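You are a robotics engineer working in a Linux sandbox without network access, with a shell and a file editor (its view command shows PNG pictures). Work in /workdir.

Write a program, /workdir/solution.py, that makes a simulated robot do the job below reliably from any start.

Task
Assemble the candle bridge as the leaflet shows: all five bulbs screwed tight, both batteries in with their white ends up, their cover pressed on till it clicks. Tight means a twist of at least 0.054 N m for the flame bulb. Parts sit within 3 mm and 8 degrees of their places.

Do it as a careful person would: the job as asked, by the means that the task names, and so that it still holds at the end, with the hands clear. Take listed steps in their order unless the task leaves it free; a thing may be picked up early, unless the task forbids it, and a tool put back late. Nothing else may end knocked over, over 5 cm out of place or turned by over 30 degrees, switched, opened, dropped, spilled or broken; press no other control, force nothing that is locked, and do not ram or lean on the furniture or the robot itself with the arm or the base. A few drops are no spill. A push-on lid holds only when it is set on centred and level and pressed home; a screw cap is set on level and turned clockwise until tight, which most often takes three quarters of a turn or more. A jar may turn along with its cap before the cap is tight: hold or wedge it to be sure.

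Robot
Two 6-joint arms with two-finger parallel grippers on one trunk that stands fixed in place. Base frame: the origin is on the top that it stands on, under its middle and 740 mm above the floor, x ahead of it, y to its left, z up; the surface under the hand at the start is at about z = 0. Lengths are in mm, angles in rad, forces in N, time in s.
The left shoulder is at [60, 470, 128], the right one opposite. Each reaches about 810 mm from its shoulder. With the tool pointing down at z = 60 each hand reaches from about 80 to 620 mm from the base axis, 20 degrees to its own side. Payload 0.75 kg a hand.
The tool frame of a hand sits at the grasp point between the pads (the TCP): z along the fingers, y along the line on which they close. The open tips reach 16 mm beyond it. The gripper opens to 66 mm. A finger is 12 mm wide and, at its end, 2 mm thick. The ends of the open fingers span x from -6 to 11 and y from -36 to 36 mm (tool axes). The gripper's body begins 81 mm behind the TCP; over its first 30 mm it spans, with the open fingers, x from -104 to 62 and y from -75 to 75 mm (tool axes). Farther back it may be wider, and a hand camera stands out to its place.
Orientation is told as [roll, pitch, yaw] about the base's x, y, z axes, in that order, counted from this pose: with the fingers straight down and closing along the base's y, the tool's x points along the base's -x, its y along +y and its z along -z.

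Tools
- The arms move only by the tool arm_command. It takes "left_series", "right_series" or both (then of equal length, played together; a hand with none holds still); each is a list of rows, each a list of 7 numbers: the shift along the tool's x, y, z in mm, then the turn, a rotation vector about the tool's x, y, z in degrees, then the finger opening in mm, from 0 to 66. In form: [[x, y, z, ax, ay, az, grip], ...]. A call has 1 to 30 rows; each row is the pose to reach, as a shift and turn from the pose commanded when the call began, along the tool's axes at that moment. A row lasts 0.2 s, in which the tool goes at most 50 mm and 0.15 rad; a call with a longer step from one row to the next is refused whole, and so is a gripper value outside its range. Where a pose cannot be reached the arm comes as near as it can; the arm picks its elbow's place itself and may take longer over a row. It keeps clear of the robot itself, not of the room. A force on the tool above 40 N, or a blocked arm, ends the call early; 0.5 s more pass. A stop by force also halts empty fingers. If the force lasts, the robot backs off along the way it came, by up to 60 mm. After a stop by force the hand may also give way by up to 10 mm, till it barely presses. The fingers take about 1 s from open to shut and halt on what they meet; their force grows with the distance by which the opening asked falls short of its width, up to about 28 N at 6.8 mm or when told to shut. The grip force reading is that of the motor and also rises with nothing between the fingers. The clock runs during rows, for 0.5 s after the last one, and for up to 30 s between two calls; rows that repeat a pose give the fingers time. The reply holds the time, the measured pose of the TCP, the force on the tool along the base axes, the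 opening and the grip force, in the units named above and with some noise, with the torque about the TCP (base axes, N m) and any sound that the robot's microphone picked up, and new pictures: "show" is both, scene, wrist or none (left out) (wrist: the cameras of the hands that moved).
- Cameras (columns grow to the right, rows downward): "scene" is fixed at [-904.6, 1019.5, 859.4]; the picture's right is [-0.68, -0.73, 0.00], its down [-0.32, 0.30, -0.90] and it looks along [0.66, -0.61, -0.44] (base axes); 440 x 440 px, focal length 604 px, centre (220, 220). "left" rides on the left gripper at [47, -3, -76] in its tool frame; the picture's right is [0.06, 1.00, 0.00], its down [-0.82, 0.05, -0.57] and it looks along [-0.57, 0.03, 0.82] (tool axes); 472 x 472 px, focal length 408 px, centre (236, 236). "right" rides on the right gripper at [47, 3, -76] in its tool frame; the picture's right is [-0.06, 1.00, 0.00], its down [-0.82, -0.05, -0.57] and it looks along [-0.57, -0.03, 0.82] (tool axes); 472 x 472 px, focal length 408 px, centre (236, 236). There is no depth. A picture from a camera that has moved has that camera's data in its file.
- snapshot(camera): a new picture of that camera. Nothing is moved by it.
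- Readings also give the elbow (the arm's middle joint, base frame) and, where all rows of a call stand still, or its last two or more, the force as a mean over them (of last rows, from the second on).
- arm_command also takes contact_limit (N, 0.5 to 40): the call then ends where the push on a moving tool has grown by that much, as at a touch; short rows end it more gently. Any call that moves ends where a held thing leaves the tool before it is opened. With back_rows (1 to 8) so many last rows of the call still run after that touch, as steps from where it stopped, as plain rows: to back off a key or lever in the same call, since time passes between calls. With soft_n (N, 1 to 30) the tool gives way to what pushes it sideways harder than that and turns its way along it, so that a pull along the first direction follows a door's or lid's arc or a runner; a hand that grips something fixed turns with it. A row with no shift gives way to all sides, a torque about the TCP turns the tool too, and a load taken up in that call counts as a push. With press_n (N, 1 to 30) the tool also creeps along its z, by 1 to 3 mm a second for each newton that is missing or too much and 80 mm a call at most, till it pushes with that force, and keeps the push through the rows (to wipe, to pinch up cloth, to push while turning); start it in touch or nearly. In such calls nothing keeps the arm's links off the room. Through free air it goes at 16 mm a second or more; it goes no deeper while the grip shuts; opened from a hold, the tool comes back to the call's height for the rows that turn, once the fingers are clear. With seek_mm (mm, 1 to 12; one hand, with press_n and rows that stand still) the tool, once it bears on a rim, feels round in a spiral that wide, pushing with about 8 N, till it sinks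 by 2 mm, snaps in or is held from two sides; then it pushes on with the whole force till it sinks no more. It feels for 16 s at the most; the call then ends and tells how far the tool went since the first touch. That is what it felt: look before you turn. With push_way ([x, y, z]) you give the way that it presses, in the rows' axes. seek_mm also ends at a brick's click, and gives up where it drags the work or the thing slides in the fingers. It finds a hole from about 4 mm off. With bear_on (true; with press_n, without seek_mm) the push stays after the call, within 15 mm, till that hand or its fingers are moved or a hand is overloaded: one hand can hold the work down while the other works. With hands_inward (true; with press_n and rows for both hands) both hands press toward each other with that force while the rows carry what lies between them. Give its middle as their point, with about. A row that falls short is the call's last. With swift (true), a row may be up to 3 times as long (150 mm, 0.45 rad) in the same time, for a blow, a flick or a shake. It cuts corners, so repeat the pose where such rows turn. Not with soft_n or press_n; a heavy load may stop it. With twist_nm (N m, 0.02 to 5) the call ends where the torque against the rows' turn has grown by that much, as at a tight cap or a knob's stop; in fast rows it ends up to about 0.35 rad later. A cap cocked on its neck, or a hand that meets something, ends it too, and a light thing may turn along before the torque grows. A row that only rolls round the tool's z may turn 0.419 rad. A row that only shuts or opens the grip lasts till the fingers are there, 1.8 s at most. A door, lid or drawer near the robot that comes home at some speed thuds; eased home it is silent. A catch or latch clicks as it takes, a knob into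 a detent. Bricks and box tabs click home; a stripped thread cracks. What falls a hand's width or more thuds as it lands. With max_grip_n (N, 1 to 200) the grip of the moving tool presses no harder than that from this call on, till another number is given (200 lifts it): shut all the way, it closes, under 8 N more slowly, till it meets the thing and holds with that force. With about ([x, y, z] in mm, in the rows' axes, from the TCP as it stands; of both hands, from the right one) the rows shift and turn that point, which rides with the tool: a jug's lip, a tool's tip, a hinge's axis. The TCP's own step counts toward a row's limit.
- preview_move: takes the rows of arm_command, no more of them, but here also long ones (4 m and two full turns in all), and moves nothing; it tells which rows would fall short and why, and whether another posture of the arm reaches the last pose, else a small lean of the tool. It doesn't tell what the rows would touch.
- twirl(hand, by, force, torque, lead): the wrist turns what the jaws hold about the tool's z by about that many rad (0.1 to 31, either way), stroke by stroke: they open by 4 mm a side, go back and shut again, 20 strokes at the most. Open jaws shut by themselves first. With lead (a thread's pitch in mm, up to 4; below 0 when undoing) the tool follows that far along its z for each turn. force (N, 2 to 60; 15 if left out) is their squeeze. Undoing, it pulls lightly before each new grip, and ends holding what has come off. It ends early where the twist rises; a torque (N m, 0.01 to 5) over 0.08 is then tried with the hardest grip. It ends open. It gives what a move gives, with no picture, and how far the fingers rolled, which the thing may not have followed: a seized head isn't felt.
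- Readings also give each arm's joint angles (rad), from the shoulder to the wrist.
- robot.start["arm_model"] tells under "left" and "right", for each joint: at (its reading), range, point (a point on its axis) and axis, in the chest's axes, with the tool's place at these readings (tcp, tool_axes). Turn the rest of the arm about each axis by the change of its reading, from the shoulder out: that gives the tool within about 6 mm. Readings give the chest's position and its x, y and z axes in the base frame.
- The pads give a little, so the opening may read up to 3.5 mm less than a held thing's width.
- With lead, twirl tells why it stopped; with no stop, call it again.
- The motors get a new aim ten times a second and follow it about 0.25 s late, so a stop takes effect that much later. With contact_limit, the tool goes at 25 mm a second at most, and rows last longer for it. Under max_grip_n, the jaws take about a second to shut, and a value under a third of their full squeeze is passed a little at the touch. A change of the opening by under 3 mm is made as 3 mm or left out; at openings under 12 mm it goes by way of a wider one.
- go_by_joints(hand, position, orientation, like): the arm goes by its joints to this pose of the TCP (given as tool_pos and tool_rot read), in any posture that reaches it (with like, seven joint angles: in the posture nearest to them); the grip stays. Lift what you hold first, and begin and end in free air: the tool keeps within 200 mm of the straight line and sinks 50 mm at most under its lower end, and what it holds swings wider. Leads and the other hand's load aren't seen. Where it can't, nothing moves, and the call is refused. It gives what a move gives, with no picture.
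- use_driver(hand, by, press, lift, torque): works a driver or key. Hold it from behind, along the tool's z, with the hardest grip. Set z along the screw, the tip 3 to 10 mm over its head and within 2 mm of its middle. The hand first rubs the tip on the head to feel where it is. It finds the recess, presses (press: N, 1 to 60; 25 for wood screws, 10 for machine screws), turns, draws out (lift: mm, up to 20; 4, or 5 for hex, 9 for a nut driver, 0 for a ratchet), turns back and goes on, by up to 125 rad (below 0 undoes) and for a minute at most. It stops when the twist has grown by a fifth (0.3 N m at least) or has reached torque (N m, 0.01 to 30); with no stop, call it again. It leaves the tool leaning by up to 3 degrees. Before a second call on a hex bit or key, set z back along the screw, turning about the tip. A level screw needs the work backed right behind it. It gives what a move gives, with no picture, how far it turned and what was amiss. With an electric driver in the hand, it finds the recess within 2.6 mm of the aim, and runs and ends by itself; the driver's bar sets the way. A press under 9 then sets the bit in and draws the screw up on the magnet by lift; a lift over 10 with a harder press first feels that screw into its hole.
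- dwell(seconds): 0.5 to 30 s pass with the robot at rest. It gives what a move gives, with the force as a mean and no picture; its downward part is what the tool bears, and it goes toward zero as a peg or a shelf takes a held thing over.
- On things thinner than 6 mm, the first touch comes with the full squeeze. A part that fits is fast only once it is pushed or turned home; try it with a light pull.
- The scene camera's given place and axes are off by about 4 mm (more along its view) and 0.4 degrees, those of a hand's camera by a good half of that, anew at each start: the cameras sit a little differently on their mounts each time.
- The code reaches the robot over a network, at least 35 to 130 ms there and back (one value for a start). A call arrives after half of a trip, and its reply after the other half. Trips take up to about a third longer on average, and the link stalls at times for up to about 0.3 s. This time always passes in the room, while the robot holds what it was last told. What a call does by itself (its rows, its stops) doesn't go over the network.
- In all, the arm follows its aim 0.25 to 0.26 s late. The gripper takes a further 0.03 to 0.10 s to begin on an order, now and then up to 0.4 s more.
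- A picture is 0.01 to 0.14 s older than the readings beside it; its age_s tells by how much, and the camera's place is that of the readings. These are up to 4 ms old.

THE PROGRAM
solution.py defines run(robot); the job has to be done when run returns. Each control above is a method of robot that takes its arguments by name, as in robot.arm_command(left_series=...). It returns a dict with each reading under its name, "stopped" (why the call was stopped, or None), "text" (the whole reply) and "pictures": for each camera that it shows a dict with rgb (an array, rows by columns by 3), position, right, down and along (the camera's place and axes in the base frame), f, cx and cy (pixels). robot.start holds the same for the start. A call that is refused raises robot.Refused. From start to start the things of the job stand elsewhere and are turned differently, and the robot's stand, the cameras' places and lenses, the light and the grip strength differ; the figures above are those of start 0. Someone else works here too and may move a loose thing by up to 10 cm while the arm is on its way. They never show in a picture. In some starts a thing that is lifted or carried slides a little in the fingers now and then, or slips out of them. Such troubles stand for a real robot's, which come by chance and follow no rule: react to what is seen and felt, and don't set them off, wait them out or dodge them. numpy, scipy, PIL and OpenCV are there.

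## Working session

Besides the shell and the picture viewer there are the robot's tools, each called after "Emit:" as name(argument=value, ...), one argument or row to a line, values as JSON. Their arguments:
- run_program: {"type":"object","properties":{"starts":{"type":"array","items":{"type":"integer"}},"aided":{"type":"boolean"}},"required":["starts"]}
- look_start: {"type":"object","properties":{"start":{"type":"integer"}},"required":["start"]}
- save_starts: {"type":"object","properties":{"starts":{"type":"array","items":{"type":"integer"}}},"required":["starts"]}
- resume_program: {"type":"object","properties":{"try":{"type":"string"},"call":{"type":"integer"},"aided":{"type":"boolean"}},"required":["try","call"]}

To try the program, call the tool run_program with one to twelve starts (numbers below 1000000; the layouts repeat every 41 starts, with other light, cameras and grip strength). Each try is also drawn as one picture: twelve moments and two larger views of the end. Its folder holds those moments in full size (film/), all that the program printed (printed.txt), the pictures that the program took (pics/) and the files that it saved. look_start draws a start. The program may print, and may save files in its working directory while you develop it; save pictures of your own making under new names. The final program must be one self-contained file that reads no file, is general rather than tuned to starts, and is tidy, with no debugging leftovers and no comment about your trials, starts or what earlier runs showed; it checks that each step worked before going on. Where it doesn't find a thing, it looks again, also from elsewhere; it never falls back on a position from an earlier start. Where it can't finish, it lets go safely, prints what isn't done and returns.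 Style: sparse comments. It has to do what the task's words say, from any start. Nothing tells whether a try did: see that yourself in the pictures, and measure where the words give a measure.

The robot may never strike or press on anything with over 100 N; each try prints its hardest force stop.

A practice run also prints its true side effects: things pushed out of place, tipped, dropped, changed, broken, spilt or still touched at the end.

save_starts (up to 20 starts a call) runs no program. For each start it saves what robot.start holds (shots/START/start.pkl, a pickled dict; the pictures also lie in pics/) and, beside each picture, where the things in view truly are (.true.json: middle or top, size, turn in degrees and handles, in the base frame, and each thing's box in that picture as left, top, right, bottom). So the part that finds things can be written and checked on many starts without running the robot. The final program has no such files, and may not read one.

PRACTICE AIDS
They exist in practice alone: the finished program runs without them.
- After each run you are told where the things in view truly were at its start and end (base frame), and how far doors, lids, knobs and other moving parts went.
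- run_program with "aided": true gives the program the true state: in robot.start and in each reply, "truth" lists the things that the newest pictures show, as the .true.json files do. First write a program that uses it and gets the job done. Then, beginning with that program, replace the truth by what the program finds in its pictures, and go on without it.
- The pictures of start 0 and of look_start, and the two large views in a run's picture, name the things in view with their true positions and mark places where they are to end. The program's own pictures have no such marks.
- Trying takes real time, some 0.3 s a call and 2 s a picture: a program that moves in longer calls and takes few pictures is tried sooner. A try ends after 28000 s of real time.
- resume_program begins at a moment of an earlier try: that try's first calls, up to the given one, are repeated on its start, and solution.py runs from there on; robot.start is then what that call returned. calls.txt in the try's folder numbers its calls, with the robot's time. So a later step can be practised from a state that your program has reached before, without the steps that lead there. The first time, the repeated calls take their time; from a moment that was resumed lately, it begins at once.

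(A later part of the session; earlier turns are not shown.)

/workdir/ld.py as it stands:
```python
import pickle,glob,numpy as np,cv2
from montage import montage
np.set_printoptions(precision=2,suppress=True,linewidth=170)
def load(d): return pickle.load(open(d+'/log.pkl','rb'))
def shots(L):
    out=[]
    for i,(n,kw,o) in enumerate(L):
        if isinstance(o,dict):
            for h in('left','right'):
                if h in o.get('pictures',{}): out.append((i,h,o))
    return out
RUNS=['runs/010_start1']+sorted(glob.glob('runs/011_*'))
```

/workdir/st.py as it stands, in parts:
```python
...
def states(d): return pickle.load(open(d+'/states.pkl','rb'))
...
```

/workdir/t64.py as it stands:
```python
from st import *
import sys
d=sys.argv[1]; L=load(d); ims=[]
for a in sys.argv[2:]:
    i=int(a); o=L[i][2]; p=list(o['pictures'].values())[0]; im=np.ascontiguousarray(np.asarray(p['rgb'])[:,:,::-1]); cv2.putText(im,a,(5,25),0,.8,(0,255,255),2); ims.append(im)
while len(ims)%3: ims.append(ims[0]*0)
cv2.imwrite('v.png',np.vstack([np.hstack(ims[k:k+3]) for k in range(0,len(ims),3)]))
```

View /workdir/runs/050_start519/film.png

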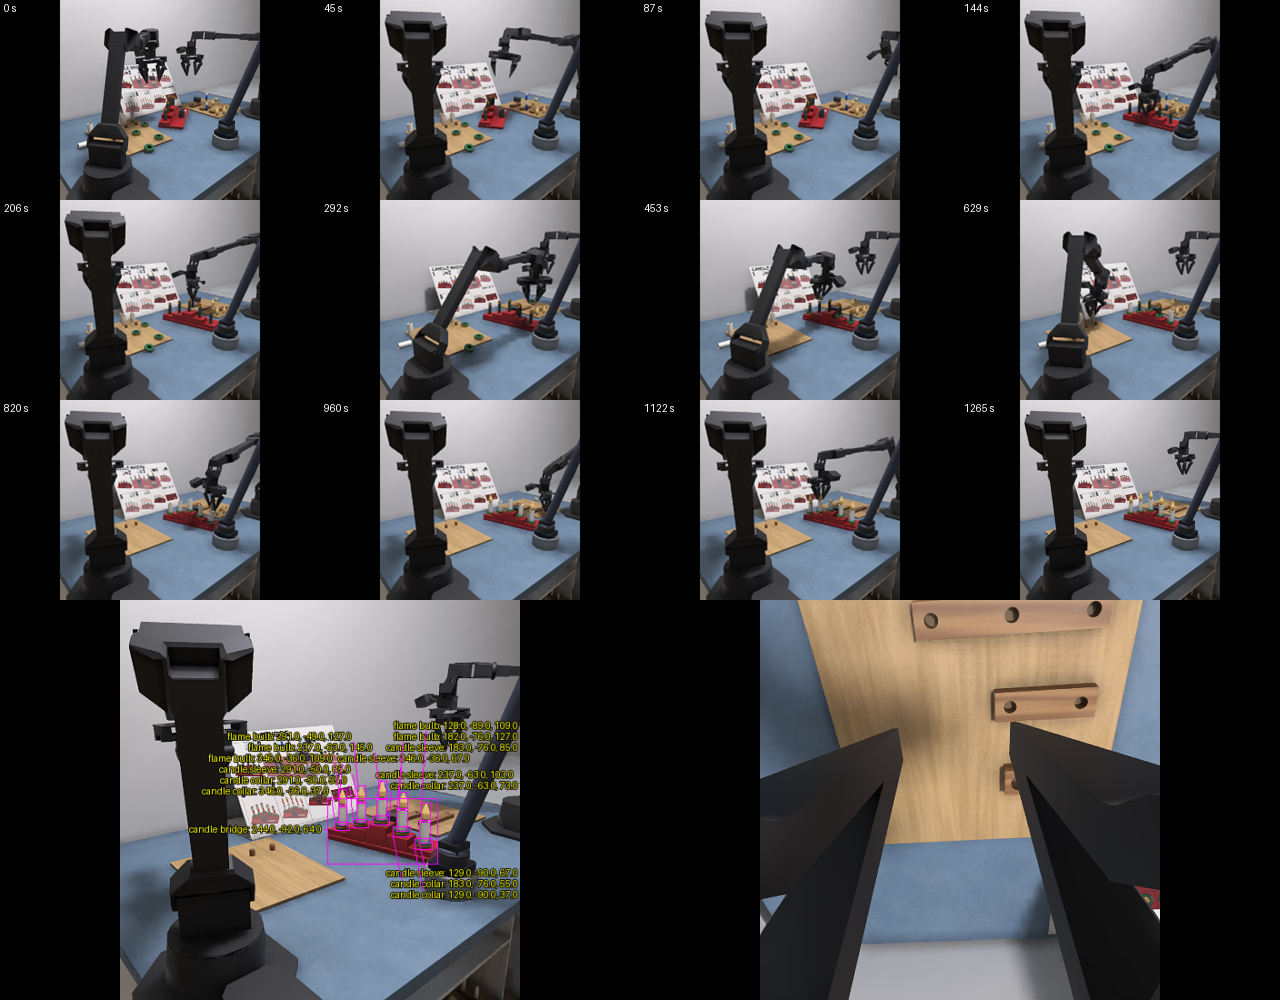

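```bash
cd /workdir; sed -n 78,112p runs/050_start510/dbg.txt | cut -c1-190; grep -n "def press" -A24 src/g_handle.py
```

```text
    load 0.83 177 [-0.11 -0.11  0.05 -0.2   0.44 -0.19]
    press 5 0.3 [-0.5   0.87 10.59  0.06  0.11  0.05] [0.9 0.3 4.3]
    press 7 0.6 [-1.3  -0.31  6.54 -0.16  0.    0.35] [ 4.3 11.5 15.5]
    press 7 0.9 [-1.31 -0.16  4.6  -0.26 -0.17  0.76] [1.7 3.1 9.3]
    press 8 1.2 [-0.96  0.49  4.03  0.12 -0.3   0.64] [ 2.5  7.3 13.1]
    press 11 0.3 [-1.74 -0.29  2.25 -0.12 -0.33  1.24] [ 1.8  8.1 13.7]
    press 14 0.3 [-1.73 -0.17  2.35  0.06 -0.12  0.73] [ 2.1  6.6 16.1]
    press 17 0.3 [-1.64 -0.21  1.89  0.03 -0.04  0.65] [ -4.2 -11.5  11.9]
    press 20 0.3 [-1.74 -0.42  1.82 -0.03 -0.12  0.54] [ 1.4  3.7 17.7]
    press 23 0.3 [-1.78 -0.53  1.47 -0.06 -0.21  0.66] [ 2.7  7.2 19.1]
    press 26 0.3 [-1.94 -0.5   1.44 -0.04 -0.12  0.47] [-2.9 -8.  16.5]
    press 29 0.3 [-1.9  -0.46  1.41  0.01 -0.18  0.48] [ 4.8 14.5 25.6]
    press 32 0.3 [-1.82 -0.58  1.47 -0.03 -0.17  0.64] [ 0.5  1.5 22.4]
    press 35 0.3 [-1.72 -0.61  1.24 -0.02 -0.18  0.75] [ 1.3  7.1 25.3]
TROUBLE the cover did not click press
  lay down [ 285.  -155.    14.2] [0. 0. 1.]
    load 0.90 177 [-0.35 -0.26 -3.85 -2.93 -2.02  1.2 ]
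  pick cover right [ 285.  -155.    14.2] up 1.00 lean 0 cost 3.0 score 0.84 165 [ 0.24  0.71  0.51 -0.03 -0.03  0.33]
    at [ 0.05 -0.39 -0.64  0.22 -0.06 -0.06] [0.8 2.2 5.5]
    grip 54.1 25.6
    load 0.89 182 [ 0.41  0.05 -0.01  0.33 -1.   -0.08]
    bridge 0.86 533 [ 0.04 -1.23 -0.02 -0.   -0.04  0.38]
    load 0.86 183 [ 0.03 -0.06 -0.04 -0.11  0.29 -0.  ]
    bridge 0.89 581 [-0.15  0.12 -0.18 -0.    0.05 -0.03]
    seat gap 5.61
    down 10 [-0.32 -0.15  1.01  0.74 -0.29  0.28]
    down 5 [ 0.02 -0.28  0.81  0.99 -0.42  0.07]
    down -4.5 [ 0.28  0.43  0.93  1.1  -0.47 -0.21] [0.8 3.4 5.7]
    down -8 [ 0.09  0.23  0.09  0.72 -0.33 -0.19] [-3.6 -9.1  1.1]
    load 0.84 182 [-0.01 -0.04 -0.05 -0.1   0.16 -0.05]
    press 5 0.3 [ 0.58  1.35 11.39 -0.06 -0.03 -0.21] [-2.2 -6.9  2.4]
    press 7 0.6 [ 0.02 -0.58  4.74 -0.2  -0.06  0.24] [ 3.6  8.6 10.5]
    press 11 0.3 [-0.07 -0.15  1.16 -0.1  -0.38  0.12] [-1.5 -1.7  5.8]
HEARD snap
    bridge 0.83 914 [ 0.07 -0.25  0.17  0.05  0.05 -0.04]
215:    def press(self, arm, T):
216-        """Work the cover down over its neck with a swaying wrist, then push harder and harder till it clicks."""
217-        def push(force, sway):
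218-            height = arm.tool[2, 3] - T[2, 3]
219-            q = arm.joints_for(raised(T, np.clip(height, 0, 8)), arm.q)
220-            log('    press', force, sway, difference(arm.tool, T) * [1, 1, 1, 57, 57, 57], arm.force)
221-            if q is None or height < -6 or not arm.send(arm.pushing(q, force) + SWAY * sway):
222-                raise Trouble('the cover did not click')
223-
224-        arm.move(raised(T, 15), 4, 0)
225-        arm.nudge(raised(T, 10), apply(arm.hold, (0, 0, -COVER.half)), learn=0)
226-        for force, sway in ((5, .3), (7, .6), (7, .9), (8, 1.2), (8, 1.5)):
227-            if arm.tool[2, 3] - T[2, 3] > 3.2:
228-                push(force, sway)
229-        for force in range(11, 36, 3):
230-            if 'snap' not in arm.heard:
231-                push(force, .3)
232-        if 'snap' not in arm.heard:
233-            raise Trouble('the cover did not click')
234-
235-    def turn_in(self, arm, slot, turn):
236-        """Turn the bulb clockwise, and reckon how far down that takes it."""
237-        arm.roll(turn)
238-        self.world.seated[slot] = raised(slot.pose, max(self.world.proud(slot) - turn * PITCH / (2 * PI), 0))
239-
```

```bash
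cd /workdir; grep -h "stroke\|twist" runs/050_start519/dbg.txt | cut -c1-200 | head -24; grep -n "log(" src/g_handle.py | cut -c1-200 | tail -12
```

```text
    stroke [ 0.17  0.16 -0.08] [-0.6   0.86 -1.1 ] [ 0.04 -0.03 -0.01] 3.15 17.6
    stroke [-0.14  0.55 -2.93] [-0.52  1.56 -4.07] [0.05 0.01 0.05] 3.15 17.6
    stroke [ 0.02 -0.    0.02] [-0.07  0.71 -0.92] [ 0.07 -0.02  0.04] 3.15 17.6
    stroke [ 0.05 -0.89  0.43] [-0.29  0.39 -0.4 ] [0.01 0.08 0.05 0.   0.02 0.01 0.07 0.22] 3.15 17.6
    stroke [-0.16  0.08 -2.37] [-0.5   0.41 -3.13] [0.18 0.17 0.17] 0.75 17.6
    stroke [-1.08 -0.43 -1.96] [-0.48 -1.49 -3.46] [0.08 0.04 0.03 0.07] 5.4 17.6
    stroke [-0.13  0.   -0.92] [-0.22 -0.07 -2.28] [0.03 0.02 0.02 0.03] 5.4 17.6
    stroke [-0.11  0.12  2.91] [-0.52  0.12  2.34] [ 0.06  0.03  0.03 -0.01  0.03  0.06  0.1   0.22  0.19] 2.25 17.6
    stroke [ 0.34  0.18 -1.89] [-0.1   0.25 -3.47] [0.05 0.04 0.03 0.05] 5.4 17.6
    stroke [ 0.03 -0.04  0.29] [-0.34  0.31 -1.17] [ 0.01  0.05 -0.02  0.07] 5.4 17.6
    stroke [0.16 0.   1.14] [-0.36 -0.24  0.29] [0.06 0.01 0.02 0.07 0.05 0.08 0.18 0.18] 2.0 17.6
    stroke [-0.47 -0.26  1.46] [-0.35 -0.22 -0.03] [ 0.02  0.04  0.05 -0.02] 5.4 17.6
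    stroke [-0.24  0.06  1.9 ] [-0.24  0.17  0.5 ] [0.04 0.05 0.   0.07] 5.4 17.6
    stroke [-1.67 -0.94 -2.15] [-0.91 -1.94 -3.56] [ 0.06 -0.02  0.05  0.02  0.08  0.07  0.04  0.03  0.03  0.12  0.17  0.2 ] 5.3 17.6
    stroke [ 0.11  0.29 -2.07] [-0.67  0.47 -3.77] [0.01 0.05 0.03 0.05] 5.4 17.6
    stroke [-0.61 -0.2   0.62] [-0.07 -0.53 -1.05] [0.05 0.06 0.04 0.02] 5.4 17.6
    stroke [0.94 0.66 1.86] [-0.54  0.44 -0.22] [0.06 0.06 0.05 0.03 0.06 0.05 0.04 0.02 0.03 0.1  0.18 0.23] 5.3 17.5
173:            log('    STALLED')
185:            log('    down', height, difference(arm.tool @ pose(tip), raised(T, slot.entry + height) @ pose(tip)) * [1, 1, 1, 57, 57, 57])
188:            log('    down', -depth, error * [1, 1, 1, 57, 57, 57], arm.force)
207:            log('    lower', difference(arm.tool, T) * [1, 1, 1, 57, 57, 57], arm.force)
211:                log('NOTE binds')
220:            log('    press', force, sway, difference(arm.tool, T) * [1, 1, 1, 57, 57, 57], arm.force)
283:            log('    stroke', z0[:3], difference(arm.tool, T)[:3], np.array(twists[1:]), turned, arm.width)
301:        log('    seen', part.name, '%.2f' % fit.score, fit.count, count, '%.2f' % (total / max(count, 1)), difference(fit.pose, T) * [1, 1, 1, 57, 57, 57])
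315:            log('NOTE not seen seated', height)
346:        log('haul', arm.side, world.bridge[:2, 3], heading(world.bridge[:, 0]) / DEG, '->', goal[:2, 3], heading(goal[:, 0]) / DEG, 'height', path[-1][2, 3], awkwardness(world.bridge), awkwardness
360:        log('    grip', arm.width)
366:        log('    carried', difference(arm.tool, path[-1] @ G), arm.width)
```

Emit:
run_program(
  starts=[533,534,535,536,537,538,539,540,541,542],
)

```text
start 533: the program ran to its end; ended at 1362 s after 685 calls; force stops 0; side effects: none; picture: runs/051_start533/film.png
truly, at the start (base frame, mm): candle bridge middle [213.0, -21.0, 64.0], turned -23.0 degrees; candle collar middle [127.0, 204.0, 14.0], turned -168.0 degrees; candle sleeve middle [400.0, 220.0, 32.0], turned -13.0 degrees; candle collar middle [54.0, 263.0, 7.0], turned 93.0 degrees; candle sleeve middle [398.0, 345.0, 32.0], turned 56.0 degrees; candle collar middle [294.0, 156.0, 15.0], turned -54.0 degrees; candle collar middle [247.0, 248.0, 15.0], turned 47.0 degrees; candle sleeve middle [207.0, 177.0, 32.0], turned -102.0 degrees; battery middle [251.0, -220.0, 25.0], turned -24.0 degrees; battery middle [235.0, -434.0, 33.0], turned -152.0 degrees; flame bulb middle [109.0, -181.0, 9.0], turned -176.0 degrees; flame bulb middle [186.0, -443.0, 34.0], turned 111.0 degrees; flame bulb middle [371.0, -456.0, 34.0], turned 33.0 degrees; flame bulb middle [307.0, -238.0, 34.0], turned 54.0 degrees; battery cover middle [307.0, -466.0, 22.0], turned -164.0 degrees; parts board middle [280.0, 250.0, 12.0], turned -90.0 degrees
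truly, at the end (base frame, mm): candle bridge middle [235.0, -40.0, 64.0], turned -163.0 degrees; candle collar middle [297.0, -52.0, 55.0], turned -75.0 degrees; candle sleeve middle [351.0, -36.0, 67.0], turned -78.0 degrees; candle collar middle [244.0, -69.0, 73.0], turned 129.0 degrees; candle sleeve middle [137.0, -101.0, 67.0], turned -51.0 degrees; candle collar middle [190.0, -84.0, 55.0], turned -171.0 degrees; candle sleeve middle [244.0, -69.0, 103.0], turned 105.0 degrees; candle collar middle [137.0, -101.0, 37.0], turned -29.0 degrees; candle sleeve middle [190.0, -85.0, 85.0], turned 107.0 degrees; candle collar middle [351.0, -36.0, 37.0], turned -152.0 degrees; candle sleeve middle [297.0, -52.0, 85.0], turned 136.0 degrees; flame bulb middle [190.0, -85.0, 127.0], turned 55.0 degrees; flame bulb middle [351.0, -35.0, 109.0], turned 64.0 degrees; flame bulb middle [243.0, -68.0, 145.0], turned 98.0 degrees; flame bulb middle [297.0, -52.0, 127.0], turned 67.0 degrees; flame bulb middle [136.0, -101.0, 109.0], turned -26.0 degrees
The candle bridge is assembled.

start 534: the program ran to its end; ended at 1247 s after 644 calls; force stops 0; side effects: none; picture: runs/051_start534/film.png
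truly, at the start (base frame, mm): candle bridge middle [236.0, -32.0, 64.0], turned -169.0 degrees; candle collar middle [131.0, 213.0, 15.0], turned -112.0 degrees; candle sleeve middle [408.0, 229.0, 32.0], turned 107.0 degrees; candle collar middle [142.0, 291.0, 15.0], turned -69.0 degrees; candle sleeve middle [280.0, 471.0, 11.0], turned 179.0 degrees; candle collar middle [187.0, 399.0, 15.0], turned -54.0 degrees; candle sleeve middle [318.0, 337.0, 32.0], turned 115.0 degrees; candle collar middle [323.0, 226.0, 15.0], turned -153.0 degrees; candle sleeve middle [268.0, 279.0, 32.0], turned -121.0 degrees; candle collar middle [436.0, 369.0, 13.0], turned 153.0 degrees; candle sleeve middle [413.0, 272.0, 32.0], turned -102.0 degrees; battery middle [386.0, -232.0, 33.0], turned 59.0 degrees; battery middle [440.0, -386.0, 25.0], turned -87.0 degrees; flame bulb middle [190.0, -425.0, 34.0], turned -57.0 degrees; flame bulb middle [117.0, -297.0, 26.0], turned 41.0 degrees; flame bulb middle [113.0, -214.0, 26.0], turned -148.0 degrees
truly, at the end (base frame, mm): candle bridge middle [236.0, -36.0, 64.0], turned -169.0 degrees; candle sleeve middle [297.0, -55.0, 85.0], turned 71.0 degrees; candle collar middle [187.0, -76.0, 55.0], turned 158.0 degrees; candle sleeve middle [242.0, -66.0, 103.0], turned 46.0 degrees; candle collar middle [241.0, -66.0, 73.0], turned 56.0 degrees; candle sleeve middle [187.0, -77.0, 85.0], turned -78.0 degrees; candle collar middle [296.0, -55.0, 55.0], turned 53.0 degrees; candle collar middle [132.0, -88.0, 37.0], turned 78.0 degrees; candle sleeve middle [132.0, -88.0, 67.0], turned -119.0 degrees; flame bulb middle [241.0, -66.0, 145.0], turned 78.0 degrees; flame bulb middle [187.0, -77.0, 127.0], turned 6.0 degrees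; flame bulb middle [132.0, -88.0, 109.0], turned 49.0 degrees; flame bulb middle [296.0, -55.0, 127.0], turned -146.0 degrees; battery cover middle [229.0, -1.0, 56.0], turned 11.0 degrees; parts board middle [280.0, -310.0, 12.0], turned -90.0 degrees; parts board middle [280.0, 300.0, 12.0], turned -90.0 degrees
The candle bridge is assembled.

start 535: the program ran to its end; ended at 1254 s after 648 calls; force stops 0; side effects: none; picture: runs/051_start535/film.png
truly, at the start (base frame, mm): candle bridge middle [220.0, -84.0, 64.0], turned -151.0 degrees; candle collar middle [172.0, 148.0, 12.0], turned -1.0 degrees; candle collar middle [243.0, 214.0, 15.0], turned -170.0 degrees; candle sleeve middle [287.0, 421.0, 11.0], turned 0.0 degrees; candle collar middle [250.0, 137.0, 15.0], turned -90.0 degrees; candle sleeve middle [381.0, 247.0, 32.0], turned -80.0 degrees; candle collar middle [332.0, 112.0, 12.0], turned 9.0 degrees; candle sleeve middle [457.0, 319.0, 32.0], turned -11.0 degrees; candle collar middle [396.0, 385.0, 13.0], turned 122.0 degrees; candle sleeve middle [462.0, 214.0, 32.0], turned 164.0 degrees; battery middle [437.0, -425.0, 33.0], turned -163.0 degrees; battery middle [352.0, -376.0, 33.0], turned 43.0 degrees; flame bulb middle [203.0, -332.0, 34.0], turned -78.0 degrees; flame bulb middle [182.0, -263.0, 34.0], turned 92.0 degrees; flame bulb middle [533.0, -385.0, 9.0], turned -94.0 degrees; flame bulb middle [458.0, -270.0, 34.0], turned 146.0 degrees
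truly, at the end (base frame, mm): candle bridge middle [223.0, -49.0, 64.0], turned -164.0 degrees; candle collar middle [177.0, -94.0, 55.0], turned -164.0 degrees; candle sleeve middle [178.0, -94.0, 85.0], turned 116.0 degrees; candle collar middle [285.0, -63.0, 55.0], turned -60.0 degrees; candle sleeve middle [231.0, -79.0, 103.0], turned 57.0 degrees; candle collar middle [123.0, -108.0, 37.0], turned -166.0 degrees; candle sleeve middle [285.0, -63.0, 85.0], turned -60.0 degrees; candle collar middle [338.0, -48.0, 37.0], turned 87.0 degrees; candle sleeve middle [339.0, -48.0, 67.0], turned -64.0 degrees; candle collar middle [231.0, -79.0, 73.0], turned -86.0 degrees; candle sleeve middle [123.0, -109.0, 67.0], turned 139.0 degrees; flame bulb middle [285.0, -63.0, 127.0], turned -48.0 degrees; flame bulb middle [177.0, -93.0, 127.0], turned 149.0 degrees; flame bulb middle [123.0, -109.0, 109.0], turned -52.0 degrees; flame bulb middle [231.0, -78.0, 145.0], turned 65.0 degrees; flame bulb middle [339.0, -48.0, 109.0], turned 91.0 degrees
The candle bridge is assembled.

start 536: the program ran to its end; ended at 1312 s after 659 calls; force stops 0; side effects: none; picture: runs/051_start536/film.png
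truly, at the start (base frame, mm): candle bridge middle [314.0, -35.0, 64.0], turned -15.0 degrees; candle collar middle [179.0, 203.0, 7.0], turned -135.0 degrees; candle sleeve middle [490.0, 318.0, 32.0], turned -165.0 degrees; candle collar middle [129.0, 275.0, 7.0], turned -141.0 degrees; candle sleeve middle [352.0, 349.0, 32.0], turned 93.0 degrees; candle collar middle [294.0, 264.0, 15.0], turned 59.0 degrees; candle sleeve middle [409.0, 342.0, 32.0], turned -59.0 degrees; candle collar middle [424.0, 261.0, 15.0], turned -14.0 degrees; candle sleeve middle [517.0, 247.0, 32.0], turned 179.0 degrees; candle collar middle [476.0, 425.0, 15.0], turned 173.0 degrees; candle sleeve middle [322.0, 189.0, 32.0], turned 166.0 degrees; battery middle [443.0, -442.0, 33.0], turned -55.0 degrees; battery middle [499.0, -290.0, 33.0], turned 24.0 degrees; flame bulb middle [197.0, -230.0, 9.0], turned -104.0 degrees; flame bulb middle [295.0, -132.0, 9.0], turned -4.0 degrees; flame bulb middle [275.0, -403.0, 34.0], turned 10.0 degrees
truly, at the end (base frame, mm): candle bridge middle [240.0, -31.0, 64.0], turned -164.0 degrees; candle collar middle [194.0, -74.0, 55.0], turned 105.0 degrees; candle sleeve middle [356.0, -30.0, 67.0], turned 141.0 degrees; candle collar middle [248.0, -59.0, 73.0], turned 18.0 degrees; candle sleeve middle [248.0, -59.0, 103.0], turned 160.0 degrees; candle collar middle [356.0, -30.0, 37.0], turned -175.0 degrees; candle sleeve middle [194.0, -74.0, 85.0], turned 7.0 degrees; candle collar middle [302.0, -44.0, 55.0], turned 37.0 degrees; candle sleeve middle [302.0, -44.0, 85.0], turned 137.0 degrees; candle collar middle [140.0, -89.0, 37.0], turned 159.0 degrees; candle sleeve middle [140.0, -90.0, 67.0], turned 123.0 degrees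; flame bulb middle [248.0, -60.0, 145.0], turned 108.0 degrees; flame bulb middle [194.0, -75.0, 127.0], turned 132.0 degrees; flame bulb middle [302.0, -45.0, 127.0], turned -36.0 degrees; flame bulb middle [356.0, -30.0, 109.0], turned 74.0 degrees; flame bulb middle [140.0, -90.0, 109.0], turned 28.0 degrees
The candle bridge is assembled.

start 537: the program ran to its end; ended at 1240 s after 651 calls; force stops 0; side effects: none; picture: runs/051_start537/film.png
truly, at the start (base frame, mm): candle bridge middle [334.0, 12.0, 64.0], turned 165.0 degrees; candle collar middle [79.0, 339.0, 7.0], turned -126.0 degrees; candle sleeve middle [469.0, 336.0, 32.0], turned 21.0 degrees; candle collar middle [268.0, 207.0, 15.0], turned -12.0 degrees; candle sleeve middle [349.0, 466.0, 11.0], turned -2.0 degrees; candle collar middle [217.0, 277.0, 11.0], turned -14.0 degrees; candle sleeve middle [415.0, 417.0, 32.0], turned 44.0 degrees; candle collar middle [527.0, 340.0, 15.0], turned 127.0 degrees; candle sleeve middle [402.0, 369.0, 32.0], turned -124.0 degrees; candle collar middle [354.0, 223.0, 15.0], turned -167.0 degrees; candle sleeve middle [499.0, 277.0, 32.0], turned -63.0 degrees; battery middle [500.0, -371.0, 33.0], turned 151.0 degrees; battery middle [403.0, -201.0, 33.0], turned -114.0 degrees; flame bulb middle [202.0, -253.0, 26.0], turned -26.0 degrees; flame bulb middle [242.0, -221.0, 34.0], turned 58.0 degrees; flame bulb middle [222.0, -372.0, 26.0], turned -157.0 degrees
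truly, at the end (base frame, mm): candle bridge middle [242.0, -33.0, 64.0], turned -168.0 degrees; candle collar middle [248.0, -63.0, 73.0], turned -93.0 degrees; candle sleeve middle [302.0, -51.0, 85.0], turned -60.0 degrees; candle collar middle [302.0, -51.0, 55.0], turned -137.0 degrees; candle sleeve middle [248.0, -63.0, 103.0], turned 137.0 degrees; candle collar middle [192.0, -74.0, 55.0], turned -174.0 degrees; candle sleeve middle [139.0, -86.0, 67.0], turned 44.0 degrees; candle collar middle [138.0, -87.0, 37.0], turned -140.0 degrees; candle sleeve middle [193.0, -74.0, 85.0], turned -53.0 degrees; candle collar middle [357.0, -40.0, 37.0], turned -10.0 degrees; candle sleeve middle [357.0, -39.0, 67.0], turned -107.0 degrees; flame bulb middle [193.0, -74.0, 127.0], turned 17.0 degrees; flame bulb middle [138.0, -86.0, 109.0], turned -89.0 degrees; flame bulb middle [248.0, -63.0, 145.0], turned -152.0 degrees; flame bulb middle [357.0, -40.0, 109.0], turned 90.0 degrees; flame bulb middle [303.0, -51.0, 127.0], turned 120.0 degrees
The candle bridge is assembled.

start 538: the program ran to its end; ended at 1311 s after 675 calls; force stops 0; side effects: none; picture: runs/051_start538/film.png
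truly, at the start (base frame, mm): candle bridge middle [317.0, -45.0, 64.0], turned -88.0 degrees; candle collar middle [240.0, 196.0, 15.0], turned 84.0 degrees; candle sleeve middle [425.0, 412.0, 11.0], turned -179.0 degrees; candle collar middle [146.0, 185.0, 7.0], turned 53.0 degrees; candle sleeve middle [327.0, 143.0, 32.0], turned 73.0 degrees; candle collar middle [184.0, 279.0, 15.0], turned -121.0 degrees; candle sleeve middle [444.0, 198.0, 32.0], turned -160.0 degrees; candle collar middle [485.0, 279.0, 13.0], turned -41.0 degrees; candle sleeve middle [299.0, 375.0, 32.0], turned -19.0 degrees; candle collar middle [347.0, 206.0, 15.0], turned -26.0 degrees; candle sleeve middle [284.0, 264.0, 32.0], turned -25.0 degrees; battery middle [407.0, -272.0, 33.0], turned -95.0 degrees; battery middle [443.0, -307.0, 33.0], turned -36.0 degrees; flame bulb middle [181.0, -221.0, 26.0], turned -175.0 degrees; flame bulb middle [211.0, -449.0, 34.0], turned -43.0 degrees; flame bulb middle [347.0, -277.0, 34.0], turned -61.0 degrees
truly, at the end (base frame, mm): candle bridge middle [239.0, -24.0, 64.0], turned -164.0 degrees; candle collar middle [354.0, -22.0, 37.0], turned -147.0 degrees; candle sleeve middle [246.0, -53.0, 103.0], turned 35.0 degrees; candle collar middle [301.0, -37.0, 55.0], turned 129.0 degrees; candle sleeve middle [139.0, -83.0, 67.0], turned 41.0 degrees; candle collar middle [247.0, -52.0, 73.0], turned 85.0 degrees; candle sleeve middle [354.0, -22.0, 67.0], turned 168.0 degrees; candle collar middle [193.0, -67.0, 55.0], turned -5.0 degrees; candle sleeve middle [193.0, -68.0, 85.0], turned 48.0 degrees; candle collar middle [139.0, -82.0, 37.0], turned 8.0 degrees; candle sleeve middle [300.0, -38.0, 85.0], turned 71.0 degrees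; flame bulb middle [139.0, -83.0, 109.0], turned 42.0 degrees; battery cover middle [229.0, 11.0, 56.0], turned 15.0 degrees; parts board middle [308.0, -360.0, 12.0], turned -91.0 degrees; parts board middle [330.0, 250.0, 12.0], turned -90.0 degrees
The candle bridge is assembled.

start 539: the program ran to its end; ended at 1423 s after 696 calls; force stops 0; side effects: none; picture: runs/051_start539/film.png
truly, at the start (base frame, mm): candle bridge middle [272.0, -10.0, 64.0], turned -51.0 degrees; candle collar middle [199.0, 251.0, 7.0], turned 90.0 degrees; candle sleeve middle [486.0, 262.0, 32.0], turned 108.0 degrees; candle collar middle [218.0, 427.0, 11.0], turned 2.0 degrees; candle sleeve middle [500.0, 191.0, 32.0], turned 33.0 degrees; candle collar middle [242.0, 356.0, 15.0], turned -36.0 degrees; candle sleeve middle [398.0, 333.0, 32.0], turned -90.0 degrees; candle sleeve middle [555.0, 267.0, 24.0], turned 2.0 degrees; candle collar middle [422.0, 257.0, 15.0], turned 148.0 degrees; battery middle [528.0, -367.0, 33.0], turned -74.0 degrees; battery middle [516.0, -450.0, 25.0], turned 161.0 degrees; flame bulb middle [215.0, -379.0, 26.0], turned -19.0 degrees; flame bulb middle [231.0, -279.0, 34.0], turned 57.0 degrees; flame bulb middle [289.0, -423.0, 34.0], turned 35.0 degrees; flame bulb middle [483.0, -276.0, 34.0], turned -160.0 degrees; flame bulb middle [336.0, -394.0, 34.0], turned 132.0 degrees
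truly, at the end (base frame, mm): candle bridge middle [254.0, -96.0, 64.0], turned 13.0 degrees; candle collar middle [192.0, -80.0, 55.0], turned -123.0 degrees; candle collar middle [247.0, -67.0, 73.0], turned 145.0 degrees; candle sleeve middle [356.0, -41.0, 67.0], turned -2.0 degrees; candle collar middle [302.0, -54.0, 55.0], turned 152.0 degrees; candle sleeve middle [302.0, -54.0, 85.0], turned 101.0 degrees; candle collar middle [356.0, -42.0, 37.0], turned -46.0 degrees; candle sleeve middle [193.0, -80.0, 85.0], turned -64.0 degrees; candle sleeve middle [247.0, -66.0, 103.0], turned 2.0 degrees; flame bulb middle [247.0, -67.0, 145.0], turned -10.0 degrees; flame bulb middle [192.0, -79.0, 127.0], turned 56.0 degrees; flame bulb middle [301.0, -54.0, 127.0], turned 55.0 degrees; flame bulb middle [138.0, -92.0, 109.0], turned 117.0 degrees; flame bulb middle [356.0, -41.0, 109.0], turned 131.0 degrees; battery cover middle [262.0, -131.0, 56.0], turned -167.0 degrees; parts board middle [380.0, -310.0, 12.0], turned -90.0 degrees
The candle bridge is assembled.

start 540: the program ran to its end; ended at 1824 s after 679 calls; force stops 0; side effects: none; picture: runs/051_start540/film.png
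truly, at the start (base frame, mm): candle bridge middle [287.0, -5.0, 64.0], turned -36.0 degrees; candle collar middle [287.0, 390.0, 15.0], turned -174.0 degrees; candle sleeve middle [497.0, 415.0, 32.0], turned 91.0 degrees; candle collar middle [173.0, 373.0, 7.0], turned -156.0 degrees; candle sleeve middle [335.0, 468.0, 11.0], turned 180.0 degrees; candle collar middle [217.0, 255.0, 11.0], turned -15.0 degrees; candle sleeve middle [501.0, 319.0, 32.0], turned -126.0 degrees; candle collar middle [390.0, 435.0, 13.0], turned -108.0 degrees; candle sleeve middle [442.0, 415.0, 32.0], turned -113.0 degrees; candle collar middle [401.0, 183.0, 15.0], turned -168.0 degrees; candle sleeve middle [504.0, 210.0, 32.0], turned 137.0 degrees; battery middle [476.0, -397.0, 33.0], turned 34.0 degrees; flame bulb middle [223.0, -376.0, 34.0], turned 37.0 degrees; flame bulb middle [173.0, -220.0, 9.0], turned 87.0 degrees; flame bulb middle [251.0, -329.0, 34.0], turned -79.0 degrees; flame bulb middle [490.0, -288.0, 34.0], turned -16.0 degrees
truly, at the end (base frame, mm): candle bridge middle [250.0, -85.0, 64.0], turned 14.0 degrees; candle sleeve middle [497.0, 415.0, 32.0], turned 91.0 degrees; candle collar middle [159.0, 455.0, 7.0], turned -120.0 degrees; candle sleeve middle [335.0, 468.0, 11.0], turned 180.0 degrees; candle collar middle [297.0, -43.0, 55.0], turned -140.0 degrees; candle sleeve middle [501.0, 319.0, 32.0], turned -126.0 degrees; candle collar middle [352.0, -30.0, 37.0], turned 3.0 degrees; candle sleeve middle [442.0, 415.0, 32.0], turned -113.0 degrees; candle collar middle [134.0, -83.0, 37.0], turned 157.0 degrees; candle sleeve middle [504.0, 210.0, 32.0], turned 137.0 degrees; flame bulb middle [251.0, -329.0, 34.0], turned -79.0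 degrees; flame bulb middle [337.0, -316.0, 34.0], turned -40.0 degrees; flame bulb middle [490.0, -288.0, 34.0], turned -16.0 degrees; battery cover middle [258.0, -120.0, 56.0], turned 14.0 degrees; parts board middle [371.0, -327.0, 12.0], turned -91.0 degrees; parts board middle [380.0, 300.0, 12.0], turned -90.0 degrees
Stopped: no collar can be taken.
Not fitted: collar (1), sleeve (5), bulb (5).

start 541: the program ran to its end; ended at 1341 s after 660 calls; force stops 0; side effects: none; picture: runs/051_start541/film.png
truly, at the start (base frame, mm): candle bridge middle [343.0, -16.0, 64.0], turned 10.0 degrees; candle collar middle [262.0, 197.0, 15.0], turned 111.0 degrees; candle sleeve middle [317.0, 176.0, 32.0], turned 161.0 degrees; candle collar middle [233.0, 353.0, 15.0], turned -55.0 degrees; candle sleeve middle [485.0, 340.0, 32.0], turned 92.0 degrees; candle collar middle [218.0, 282.0, 11.0], turned 73.0 degrees; candle sleeve middle [346.0, 412.0, 32.0], turned -94.0 degrees; candle collar middle [510.0, 245.0, 15.0], turned -91.0 degrees; candle sleeve middle [495.0, 463.0, 11.0], turned -176.0 degrees; candle collar middle [403.0, 310.0, 15.0], turned 115.0 degrees; candle sleeve middle [427.0, 396.0, 32.0], turned 28.0 degrees; battery middle [340.0, -354.0, 33.0], turned -32.0 degrees; battery middle [422.0, -390.0, 33.0], turned 70.0 degrees; flame bulb middle [234.0, -227.0, 34.0], turned 175.0 degrees; flame bulb middle [262.0, -323.0, 34.0], turned -40.0 degrees; flame bulb middle [212.0, -272.0, 26.0], turned -18.0 degrees
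truly, at the end (base frame, mm): candle bridge middle [233.0, -30.0, 64.0], turned -164.0 degrees; candle collar middle [295.0, -44.0, 55.0], turned -146.0 degrees; candle sleeve middle [134.0, -89.0, 67.0], turned 118.0 degrees; candle collar middle [188.0, -74.0, 55.0], turned 142.0 degrees; candle sleeve middle [349.0, -29.0, 67.0], turned 26.0 degrees; candle collar middle [242.0, -59.0, 73.0], turned -129.0 degrees; candle sleeve middle [187.0, -74.0, 85.0], turned 72.0 degrees; candle collar middle [133.0, -88.0, 37.0], turned -109.0 degrees; candle sleeve middle [242.0, -59.0, 103.0], turned -10.0 degrees; candle collar middle [349.0, -30.0, 37.0], turned 139.0 degrees; candle sleeve middle [295.0, -44.0, 85.0], turned -156.0 degrees; flame bulb middle [133.0, -89.0, 109.0], turned 32.0 degrees; flame bulb middle [295.0, -44.0, 127.0], turned 7.0 degrees; flame bulb middle [187.0, -74.0, 127.0], turned -18.0 degrees; flame bulb middle [349.0, -29.0, 109.0], turned 114.0 degrees; flame bulb middle [241.0, -59.0, 145.0], turned -61.0 degrees
The candle bridge is assembled.

start 542: the program ran to its end; ended at 1268 s after 639 calls; force stops 0; side effects: none; picture: runs/051_start542/film.png
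truly, at the start (base frame, mm): candle bridge middle [221.0, -69.0, 64.0], turned -170.0 degrees; candle sleeve middle [392.0, 365.0, 32.0], turned 160.0 degrees; candle sleeve middle [377.0, 277.0, 32.0], turned 119.0 degrees; candle sleeve middle [339.0, 370.0, 32.0], turned -87.0 degrees; candle sleeve middle [227.0, 132.0, 32.0], turned -92.0 degrees; candle sleeve middle [294.0, 277.0, 32.0], turned 52.0 degrees; battery middle [307.0, -372.0, 33.0], turned -56.0 degrees; battery middle [308.0, -463.0, 33.0], turned 12.0 degrees; flame bulb middle [178.0, -261.0, 34.0], turned 99.0 degrees; flame bulb middle [112.0, -266.0, 26.0], turned -5.0 degrees; flame bulb middle [395.0, -365.0, 34.0], turned -172.0 degrees; battery cover middle [231.0, -476.0, 22.0], turned 58.0 degrees; bridge leaflet middle [530.0, -55.0, 133.0], turned -90.0 degrees; parts board middle [280.0, 250.0, 12.0], turned -90.0 degrees; parts board middle [280.0, -360.0, 12.0], turned -90.0 degrees
truly, at the end (base frame, mm): candle bridge middle [237.0, -29.0, 64.0], turned -165.0 degrees; candle collar middle [191.0, -73.0, 55.0], turned 116.0 degrees; candle sleeve middle [299.0, -43.0, 85.0], turned -92.0 degrees; candle sleeve middle [137.0, -88.0, 67.0], turned 25.0 degrees; candle collar middle [137.0, -88.0, 37.0], turned 116.0 degrees; candle sleeve middle [245.0, -59.0, 103.0], turned 95.0 degrees; candle collar middle [299.0, -43.0, 55.0], turned -53.0 degrees; candle sleeve middle [353.0, -28.0, 67.0], turned -61.0 degrees; candle collar middle [245.0, -59.0, 73.0], turned 113.0 degrees; candle sleeve middle [191.0, -73.0, 85.0], turned -118.0 degrees; flame bulb middle [137.0, -88.0, 109.0], turned 28.0 degrees; flame bulb middle [245.0, -58.0, 145.0], turned -5.0 degrees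; flame bulb middle [191.0, -73.0, 127.0], turned -40.0 degrees; flame bulb middle [353.0, -28.0, 109.0], turned -122.0 degrees; flame bulb middle [299.0, -43.0, 127.0], turned -55.0 degrees; battery cover middle [227.0, 6.0, 56.0], turned 15.0 degrees
The candle bridge is assembled.
```

```bash
cd /workdir; python3 rep.py 051 | grep -v " load \| down \| at \[\|NOTE route [3-8]\." | cut -c1-170 | awk '/^==/{n=0} {if(n++<12)print}' | head -70; grep -n "collar" runs/051_start540/dbg.txt | cut -c1-150 | head -40
```

```text
== runs/051_start533 slots 18 real 1412.86 cpu 184.2 things 18
== runs/051_start534 slots 18 real 1328.2 cpu 167.26 things 18
== runs/051_start535 slots 18 real 1402.18 cpu 181.9 things 18
  168 [6 collar] STALLED
== runs/051_start536 slots 18 real 1384.19 cpu 185.67 things 18
  342 [14 bulb] TROUBLE the bulb is not where it was pick
  344 [14 bulb] new bulb [ 501.98 -437.71 33.61] 1.0 0.86
== runs/051_start537 slots 18 real 1342.75 cpu 169.75 things 18
== runs/051_start538 slots 18 real 1427.91 cpu 197.18 things 18
  275 [11 sleeve] TROUBLE the sleeve is not where it was pick
  277 [11 sleeve] new sleeve [302.11 370.85 32.31] 1.0 0.93
== runs/051_start539 slots 18 real 1521.7 cpu 195.49 things 18
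  104 [3 collar] STALLED
  107 [3 collar] TROUBLE the part has shifted in the hand refit_load
  114 [3 collar] TROUBLE the collar was missed pick
  116 [3 collar] new collar [215.45 66.91 5.69] 1.0 0.94
== runs/051_start540 slots 8 real 1611.49 cpu 278.57 things 18
  179 [7 collar] gone collar [175.21 374.46 6.61] 0.0
  180 [7 collar] new collar [167.01 419.22 7.39] 1.0 0.82
  183 [7 collar] TROUBLE the collar is not where it was pick
  185 [7 collar] gone collar [167.01 419.22 7.39] 0.04
  188 [7 collar] TROUBLE the collar is not where it was pick
  190 [7 collar] search collar 0.7
  191 [7 collar] TROUBLE no collar can be taken choose
  192 [7 collar] search collar -0.7
  193 [7 collar] TROUBLE no collar can be taken choose
  194 [7 collar] search collar 0
  195 [7 collar] TROUBLE no collar can be taken choose
== runs/051_start541 slots 18 real 1392.1 cpu 170.33 things 18
== runs/051_start542 slots 18 real 1375.32 cpu 183.23 things 18
2:thing collar [403.09 184.82  14.26] up 1.00 0.84
12:thing collar [218.96 256.33  11.09] up 0.96 0.82
16:thing collar [288.12 391.75  14.86] up 1.00 0.84
17:thing collar [390.95 436.28  12.64] up 0.91 0.73
19:thing collar [175.21 374.46   6.61] up 1.00 0.82
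87:SLOT 3 collar
88:  pick collar left [403.09 184.82  14.26] up 1.00 lean -10 cost 6.49 score 0.67 219 [ 1.28 -0.09 -2.89 -1.13 -1.02  1.55]
107:    seen collar 0.59 283 11307 0.83 [ 0.1  -0.09  0.37  0.23 -0.02 -0.41]
109:SLOT 4 collar
111:  pick collar left [390.95 436.28  12.64] up 0.91 lean 20 cost 7.61 score 0.93 178 [ 0.57 -0.02  0.15 -0.31 -2.17 -3.47]
130:    seen collar 0.87 144 7763 0.81 [ 0.08 -0.13 -0.21  0.13  0.13  0.21]
132:SLOT 5 collar
134:  pick collar left [288.12 391.75  14.86] up 1.00 lean 10 cost 6.94 score 0.97 178 [ 0.35 -0.82 -0.09  0.02  0.01  1.48]
153:    seen collar 0.84 123 9294 0.81 [-0.38 -0.41  0.48 -0.1  -0.49 -0.39]
155:SLOT 6 collar
157:  pick collar left [218.96 256.33  11.09] up 0.96 lean 20 cost 8.1 score 0.9 179 [ 0.08 -0.44  0.64 -0.57 -0.12  3.58]
175:    seen collar 0.83 123 7978 0.83 [ 0.21 -0.54  0.87 -0.05 -0.36  0.51]
177:SLOT 7 collar
179:  gone collar [175.21 374.46   6.61] 0.0
180:  new collar [167.01 419.22   7.39] 1.0 0.82
181:  pick collar left [175.21 374.46   6.61] up 1.00 lean 38 cost 9.15 score 0.0 197 [-0.05  2.99 -0.06  0.07  0.01 -0.68]
183:TROUBLE the collar is not where it was pick
184:lead collar [175.21 374.46   6.61]
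185:  gone collar [167.01 419.22   7.39] 0.04
186:  pick collar left [167.01 419.22   7.39] up 1.00 lean 38 cost 14.47 score 0.0 181 [-0.23  0.37 -0.83  0.    0.03  0.55]
188:TROUBLE the collar is not where it was pick
189:lead collar [167.01 419.22   7.39]
190:search collar 0.7
191:TROUBLE no collar can be taken choose
192:search collar -0.7
193:TROUBLE no collar can be taken choose
194:search collar 0
195:TROUBLE no collar can be taken choose
196:search collar 1.4
197:TROUBLE no collar can be taken choose
198:search collar -1.4
199:TROUBLE no collar can be taken choose
200:search collar 0.7
201:TROUBLE no collar can be taken choose
202:search collar -0.7
```

```bash
cd /workdir; sed -n 177,192p runs/051_start540/dbg.txt | cut -c1-170; cat t63.py; cat st.py; python3 - <<'E'
import pickle
S=pickle.load(open('/workdir/runs/051_start540/states.pkl','rb')); print(sorted(S)[:30])
E
```

```text
SLOT 7 collar
NOTE route 3.38 [40.0, 40.0, 9.5, 25.9]
  gone collar [175.21 374.46   6.61] 0.0
  new collar [167.01 419.22   7.39] 1.0 0.82
  pick collar left [175.21 374.46   6.61] up 1.00 lean 38 cost 9.15 score 0.0 197 [-0.05  2.99 -0.06  0.07  0.01 -0.68]
      peek peek_01_pick.png
TROUBLE the collar is not where it was pick
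lead collar [175.21 374.46   6.61]
  gone collar [167.01 419.22   7.39] 0.04
  pick collar left [167.01 419.22   7.39] up 1.00 lean 38 cost 14.47 score 0.0 181 [-0.23  0.37 -0.83  0.    0.03  0.55]
      peek peek_02_pick.png
TROUBLE the collar is not where it was pick
lead collar [167.01 419.22   7.39]
search collar 0.7
TROUBLE no collar can be taken choose
search collar -0.7
from st import *
import sys
d=sys.argv[1]; a,b=int(sys.argv[2]),int(sys.argv[3]); side=sys.argv[4]
L=load(d)
for i in range(a,b+1):
    n,kw,o=L[i]
    if not isinstance(o,dict): print(i,n,o); continue
    rows=kw.get('left_series') or kw.get('right_series')
    print(i,'t%.0f'%o['clock'],'L' if 'left_series' in kw else 'R',len(rows),'g%.0f'%rows[-1][6],np.round(o[side+'_tool_pos']),np.round(np.array(o[side+'_tool_rot'])/DEG),o[side+'_force'],o[side+'_grip_width'],list(o.get('pictures',{})),o.get('heard',''),o['stopped'] or '')
"""Offline: a Builder as it was at a checkpoint of a run."""
from ld import *
import core, time
from core import *
core.log=lambda *a: None
core.peek=lambda *a,**k: None
class R:
    def __init__(s,o): s.start=o
def states(d): return pickle.load(open(d+'/states.pkl','rb'))
def builder(d,call=None,L=None):
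    S=states(d); st=S[min(S) if call is None else call]; L=L or load(d)
    s=Builder(R(L[0][2])); w=s.world
    for a,(e,c,o,held,hold) in zip(s.arms,st['arms']):
        a.read(L[st['call']][2]); a.tune(e); a.calibrated=True; a.command,a.opening=c,o
    w.bridge=st['bridge']; w.furnish(st['boards'],st['leaflet'])
    w.things=[Thing(PARTS[k],T) for k,T in st['things']]; w.seated={SLOTS[k]:T for k,T in st['seated'].items()}
    s.L=L
    if 'casts' in st:
        for a,c in zip(s.arms,st['casts']): a.cast=c
    else:
        for a in s.arms:
            a.calibrated=False; n=0
            for i in range(1,min(S)+1):
                if n<7 and isinstance(L[i][2],dict) and a.side in L[i][2].get('pictures',{}): pic(s,i,a.side); n+=1
            a.calibrated=True; a.read(L[st['call']][2])
    w.table=st['table'] if 'table' in st else find_table([pic(s,i) for i in range(1,min(S)+1) if isinstance(L[i][2],dict) and L[i][2].get('pictures')])
    for a in s.arms: a.read(L[st['call']][2])
    return s
def pic(s,i,side=None):
    o=s.L[i][2]
    for a in s.arms:
        if a.side in o.get('pictures',{}) and side in (None,a.side):
            a.read(o); return Picture(a,o['pictures'][a.side])
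[31, 61, 81, 102, 125, 148, 171, 193]
```

```bash
cd /workdir; python3 t63.py runs/051_start540 190 204 left | cut -c1-150
```

```text
190 t465 L 5 g0 [290. -38.  65.] [   1.   16. -179.] [-1.2, 2.6, 5.8] 37.6 []  
191 t466 L 1 g0 [291. -38.  65.] [   1.   16. -179.] [1.8, -8.2, 2.4] 37.6 []  
192 t467 L 1 g45 [291. -39.  65.] [   1.   16. -179.] [1.7, -8.7, 0.9] 45.5 []  
193 t469 L 8 g45 [290. -40. 101.] [   1.   16. -179.] [-0.7, 1.2, -8.0] 45.5 ['left']  
194 t478 L 23 g66 [205. 356. 233.] [-10.  30. -42.] [10.8, -7.3, 3.9] 65.3 []  
195 t480 L 9 g66 [214. 353.  59.] [ -4.  38. -20.] [3.0, -0.9, 5.8] 65.3 ['left']  
196 t484 L 14 g66 [213. 352. 151.] [ -4.  38. -21.] [-0.3, 1.6, -10.2] 65.3 []  
197 t489 L 6 g66 [199. 390.  62.] [ -3.  38. -28.] [1.7, -3.3, 7.6] 65.3 ['left']  
198 t493 L 14 g66 [200. 393. 151.] [ -4.  38. -29.] [-0.9, 0.7, -10.3] 65.3 []  
199 t495 L 8 g66 [ 83. 442. 244.] [ -3.  18. -26.] [7.1, -2.1, 7.6] 65.3 ['left']  
200 t498 L 12 g66 [108. 349. 254.] [ 0. 20. 44.] [-4.2, 6.6, -8.9] 65.3 ['left']  
201 t504 L 22 g66 [160. 496. 246.] [ -0.  14. -94.] [5.6, -2.7, 4.5] 65.3 ['left']  
202 t509 L 16 g66 [  7. 419. 309.] [ 1. 12. -3.] [2.4, -3.0, -8.4] 65.3 ['left']  
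203 t512 L 10 g66 [ 42. 222. 214.] [ -2.  14. -36.] [-2.7, 11.0, -6.0] 65.3 ['left']  
204 t514 L 8 g66 [199. 176. 216.] [ -2.  14. -11.] [-8.2, 11.5, -7.6] 65.3 ['left']  
```

```bash
cd /workdir; python3 t64.py runs/051_start540 195 197 199 200 201 202
```

```text
(no output)
```

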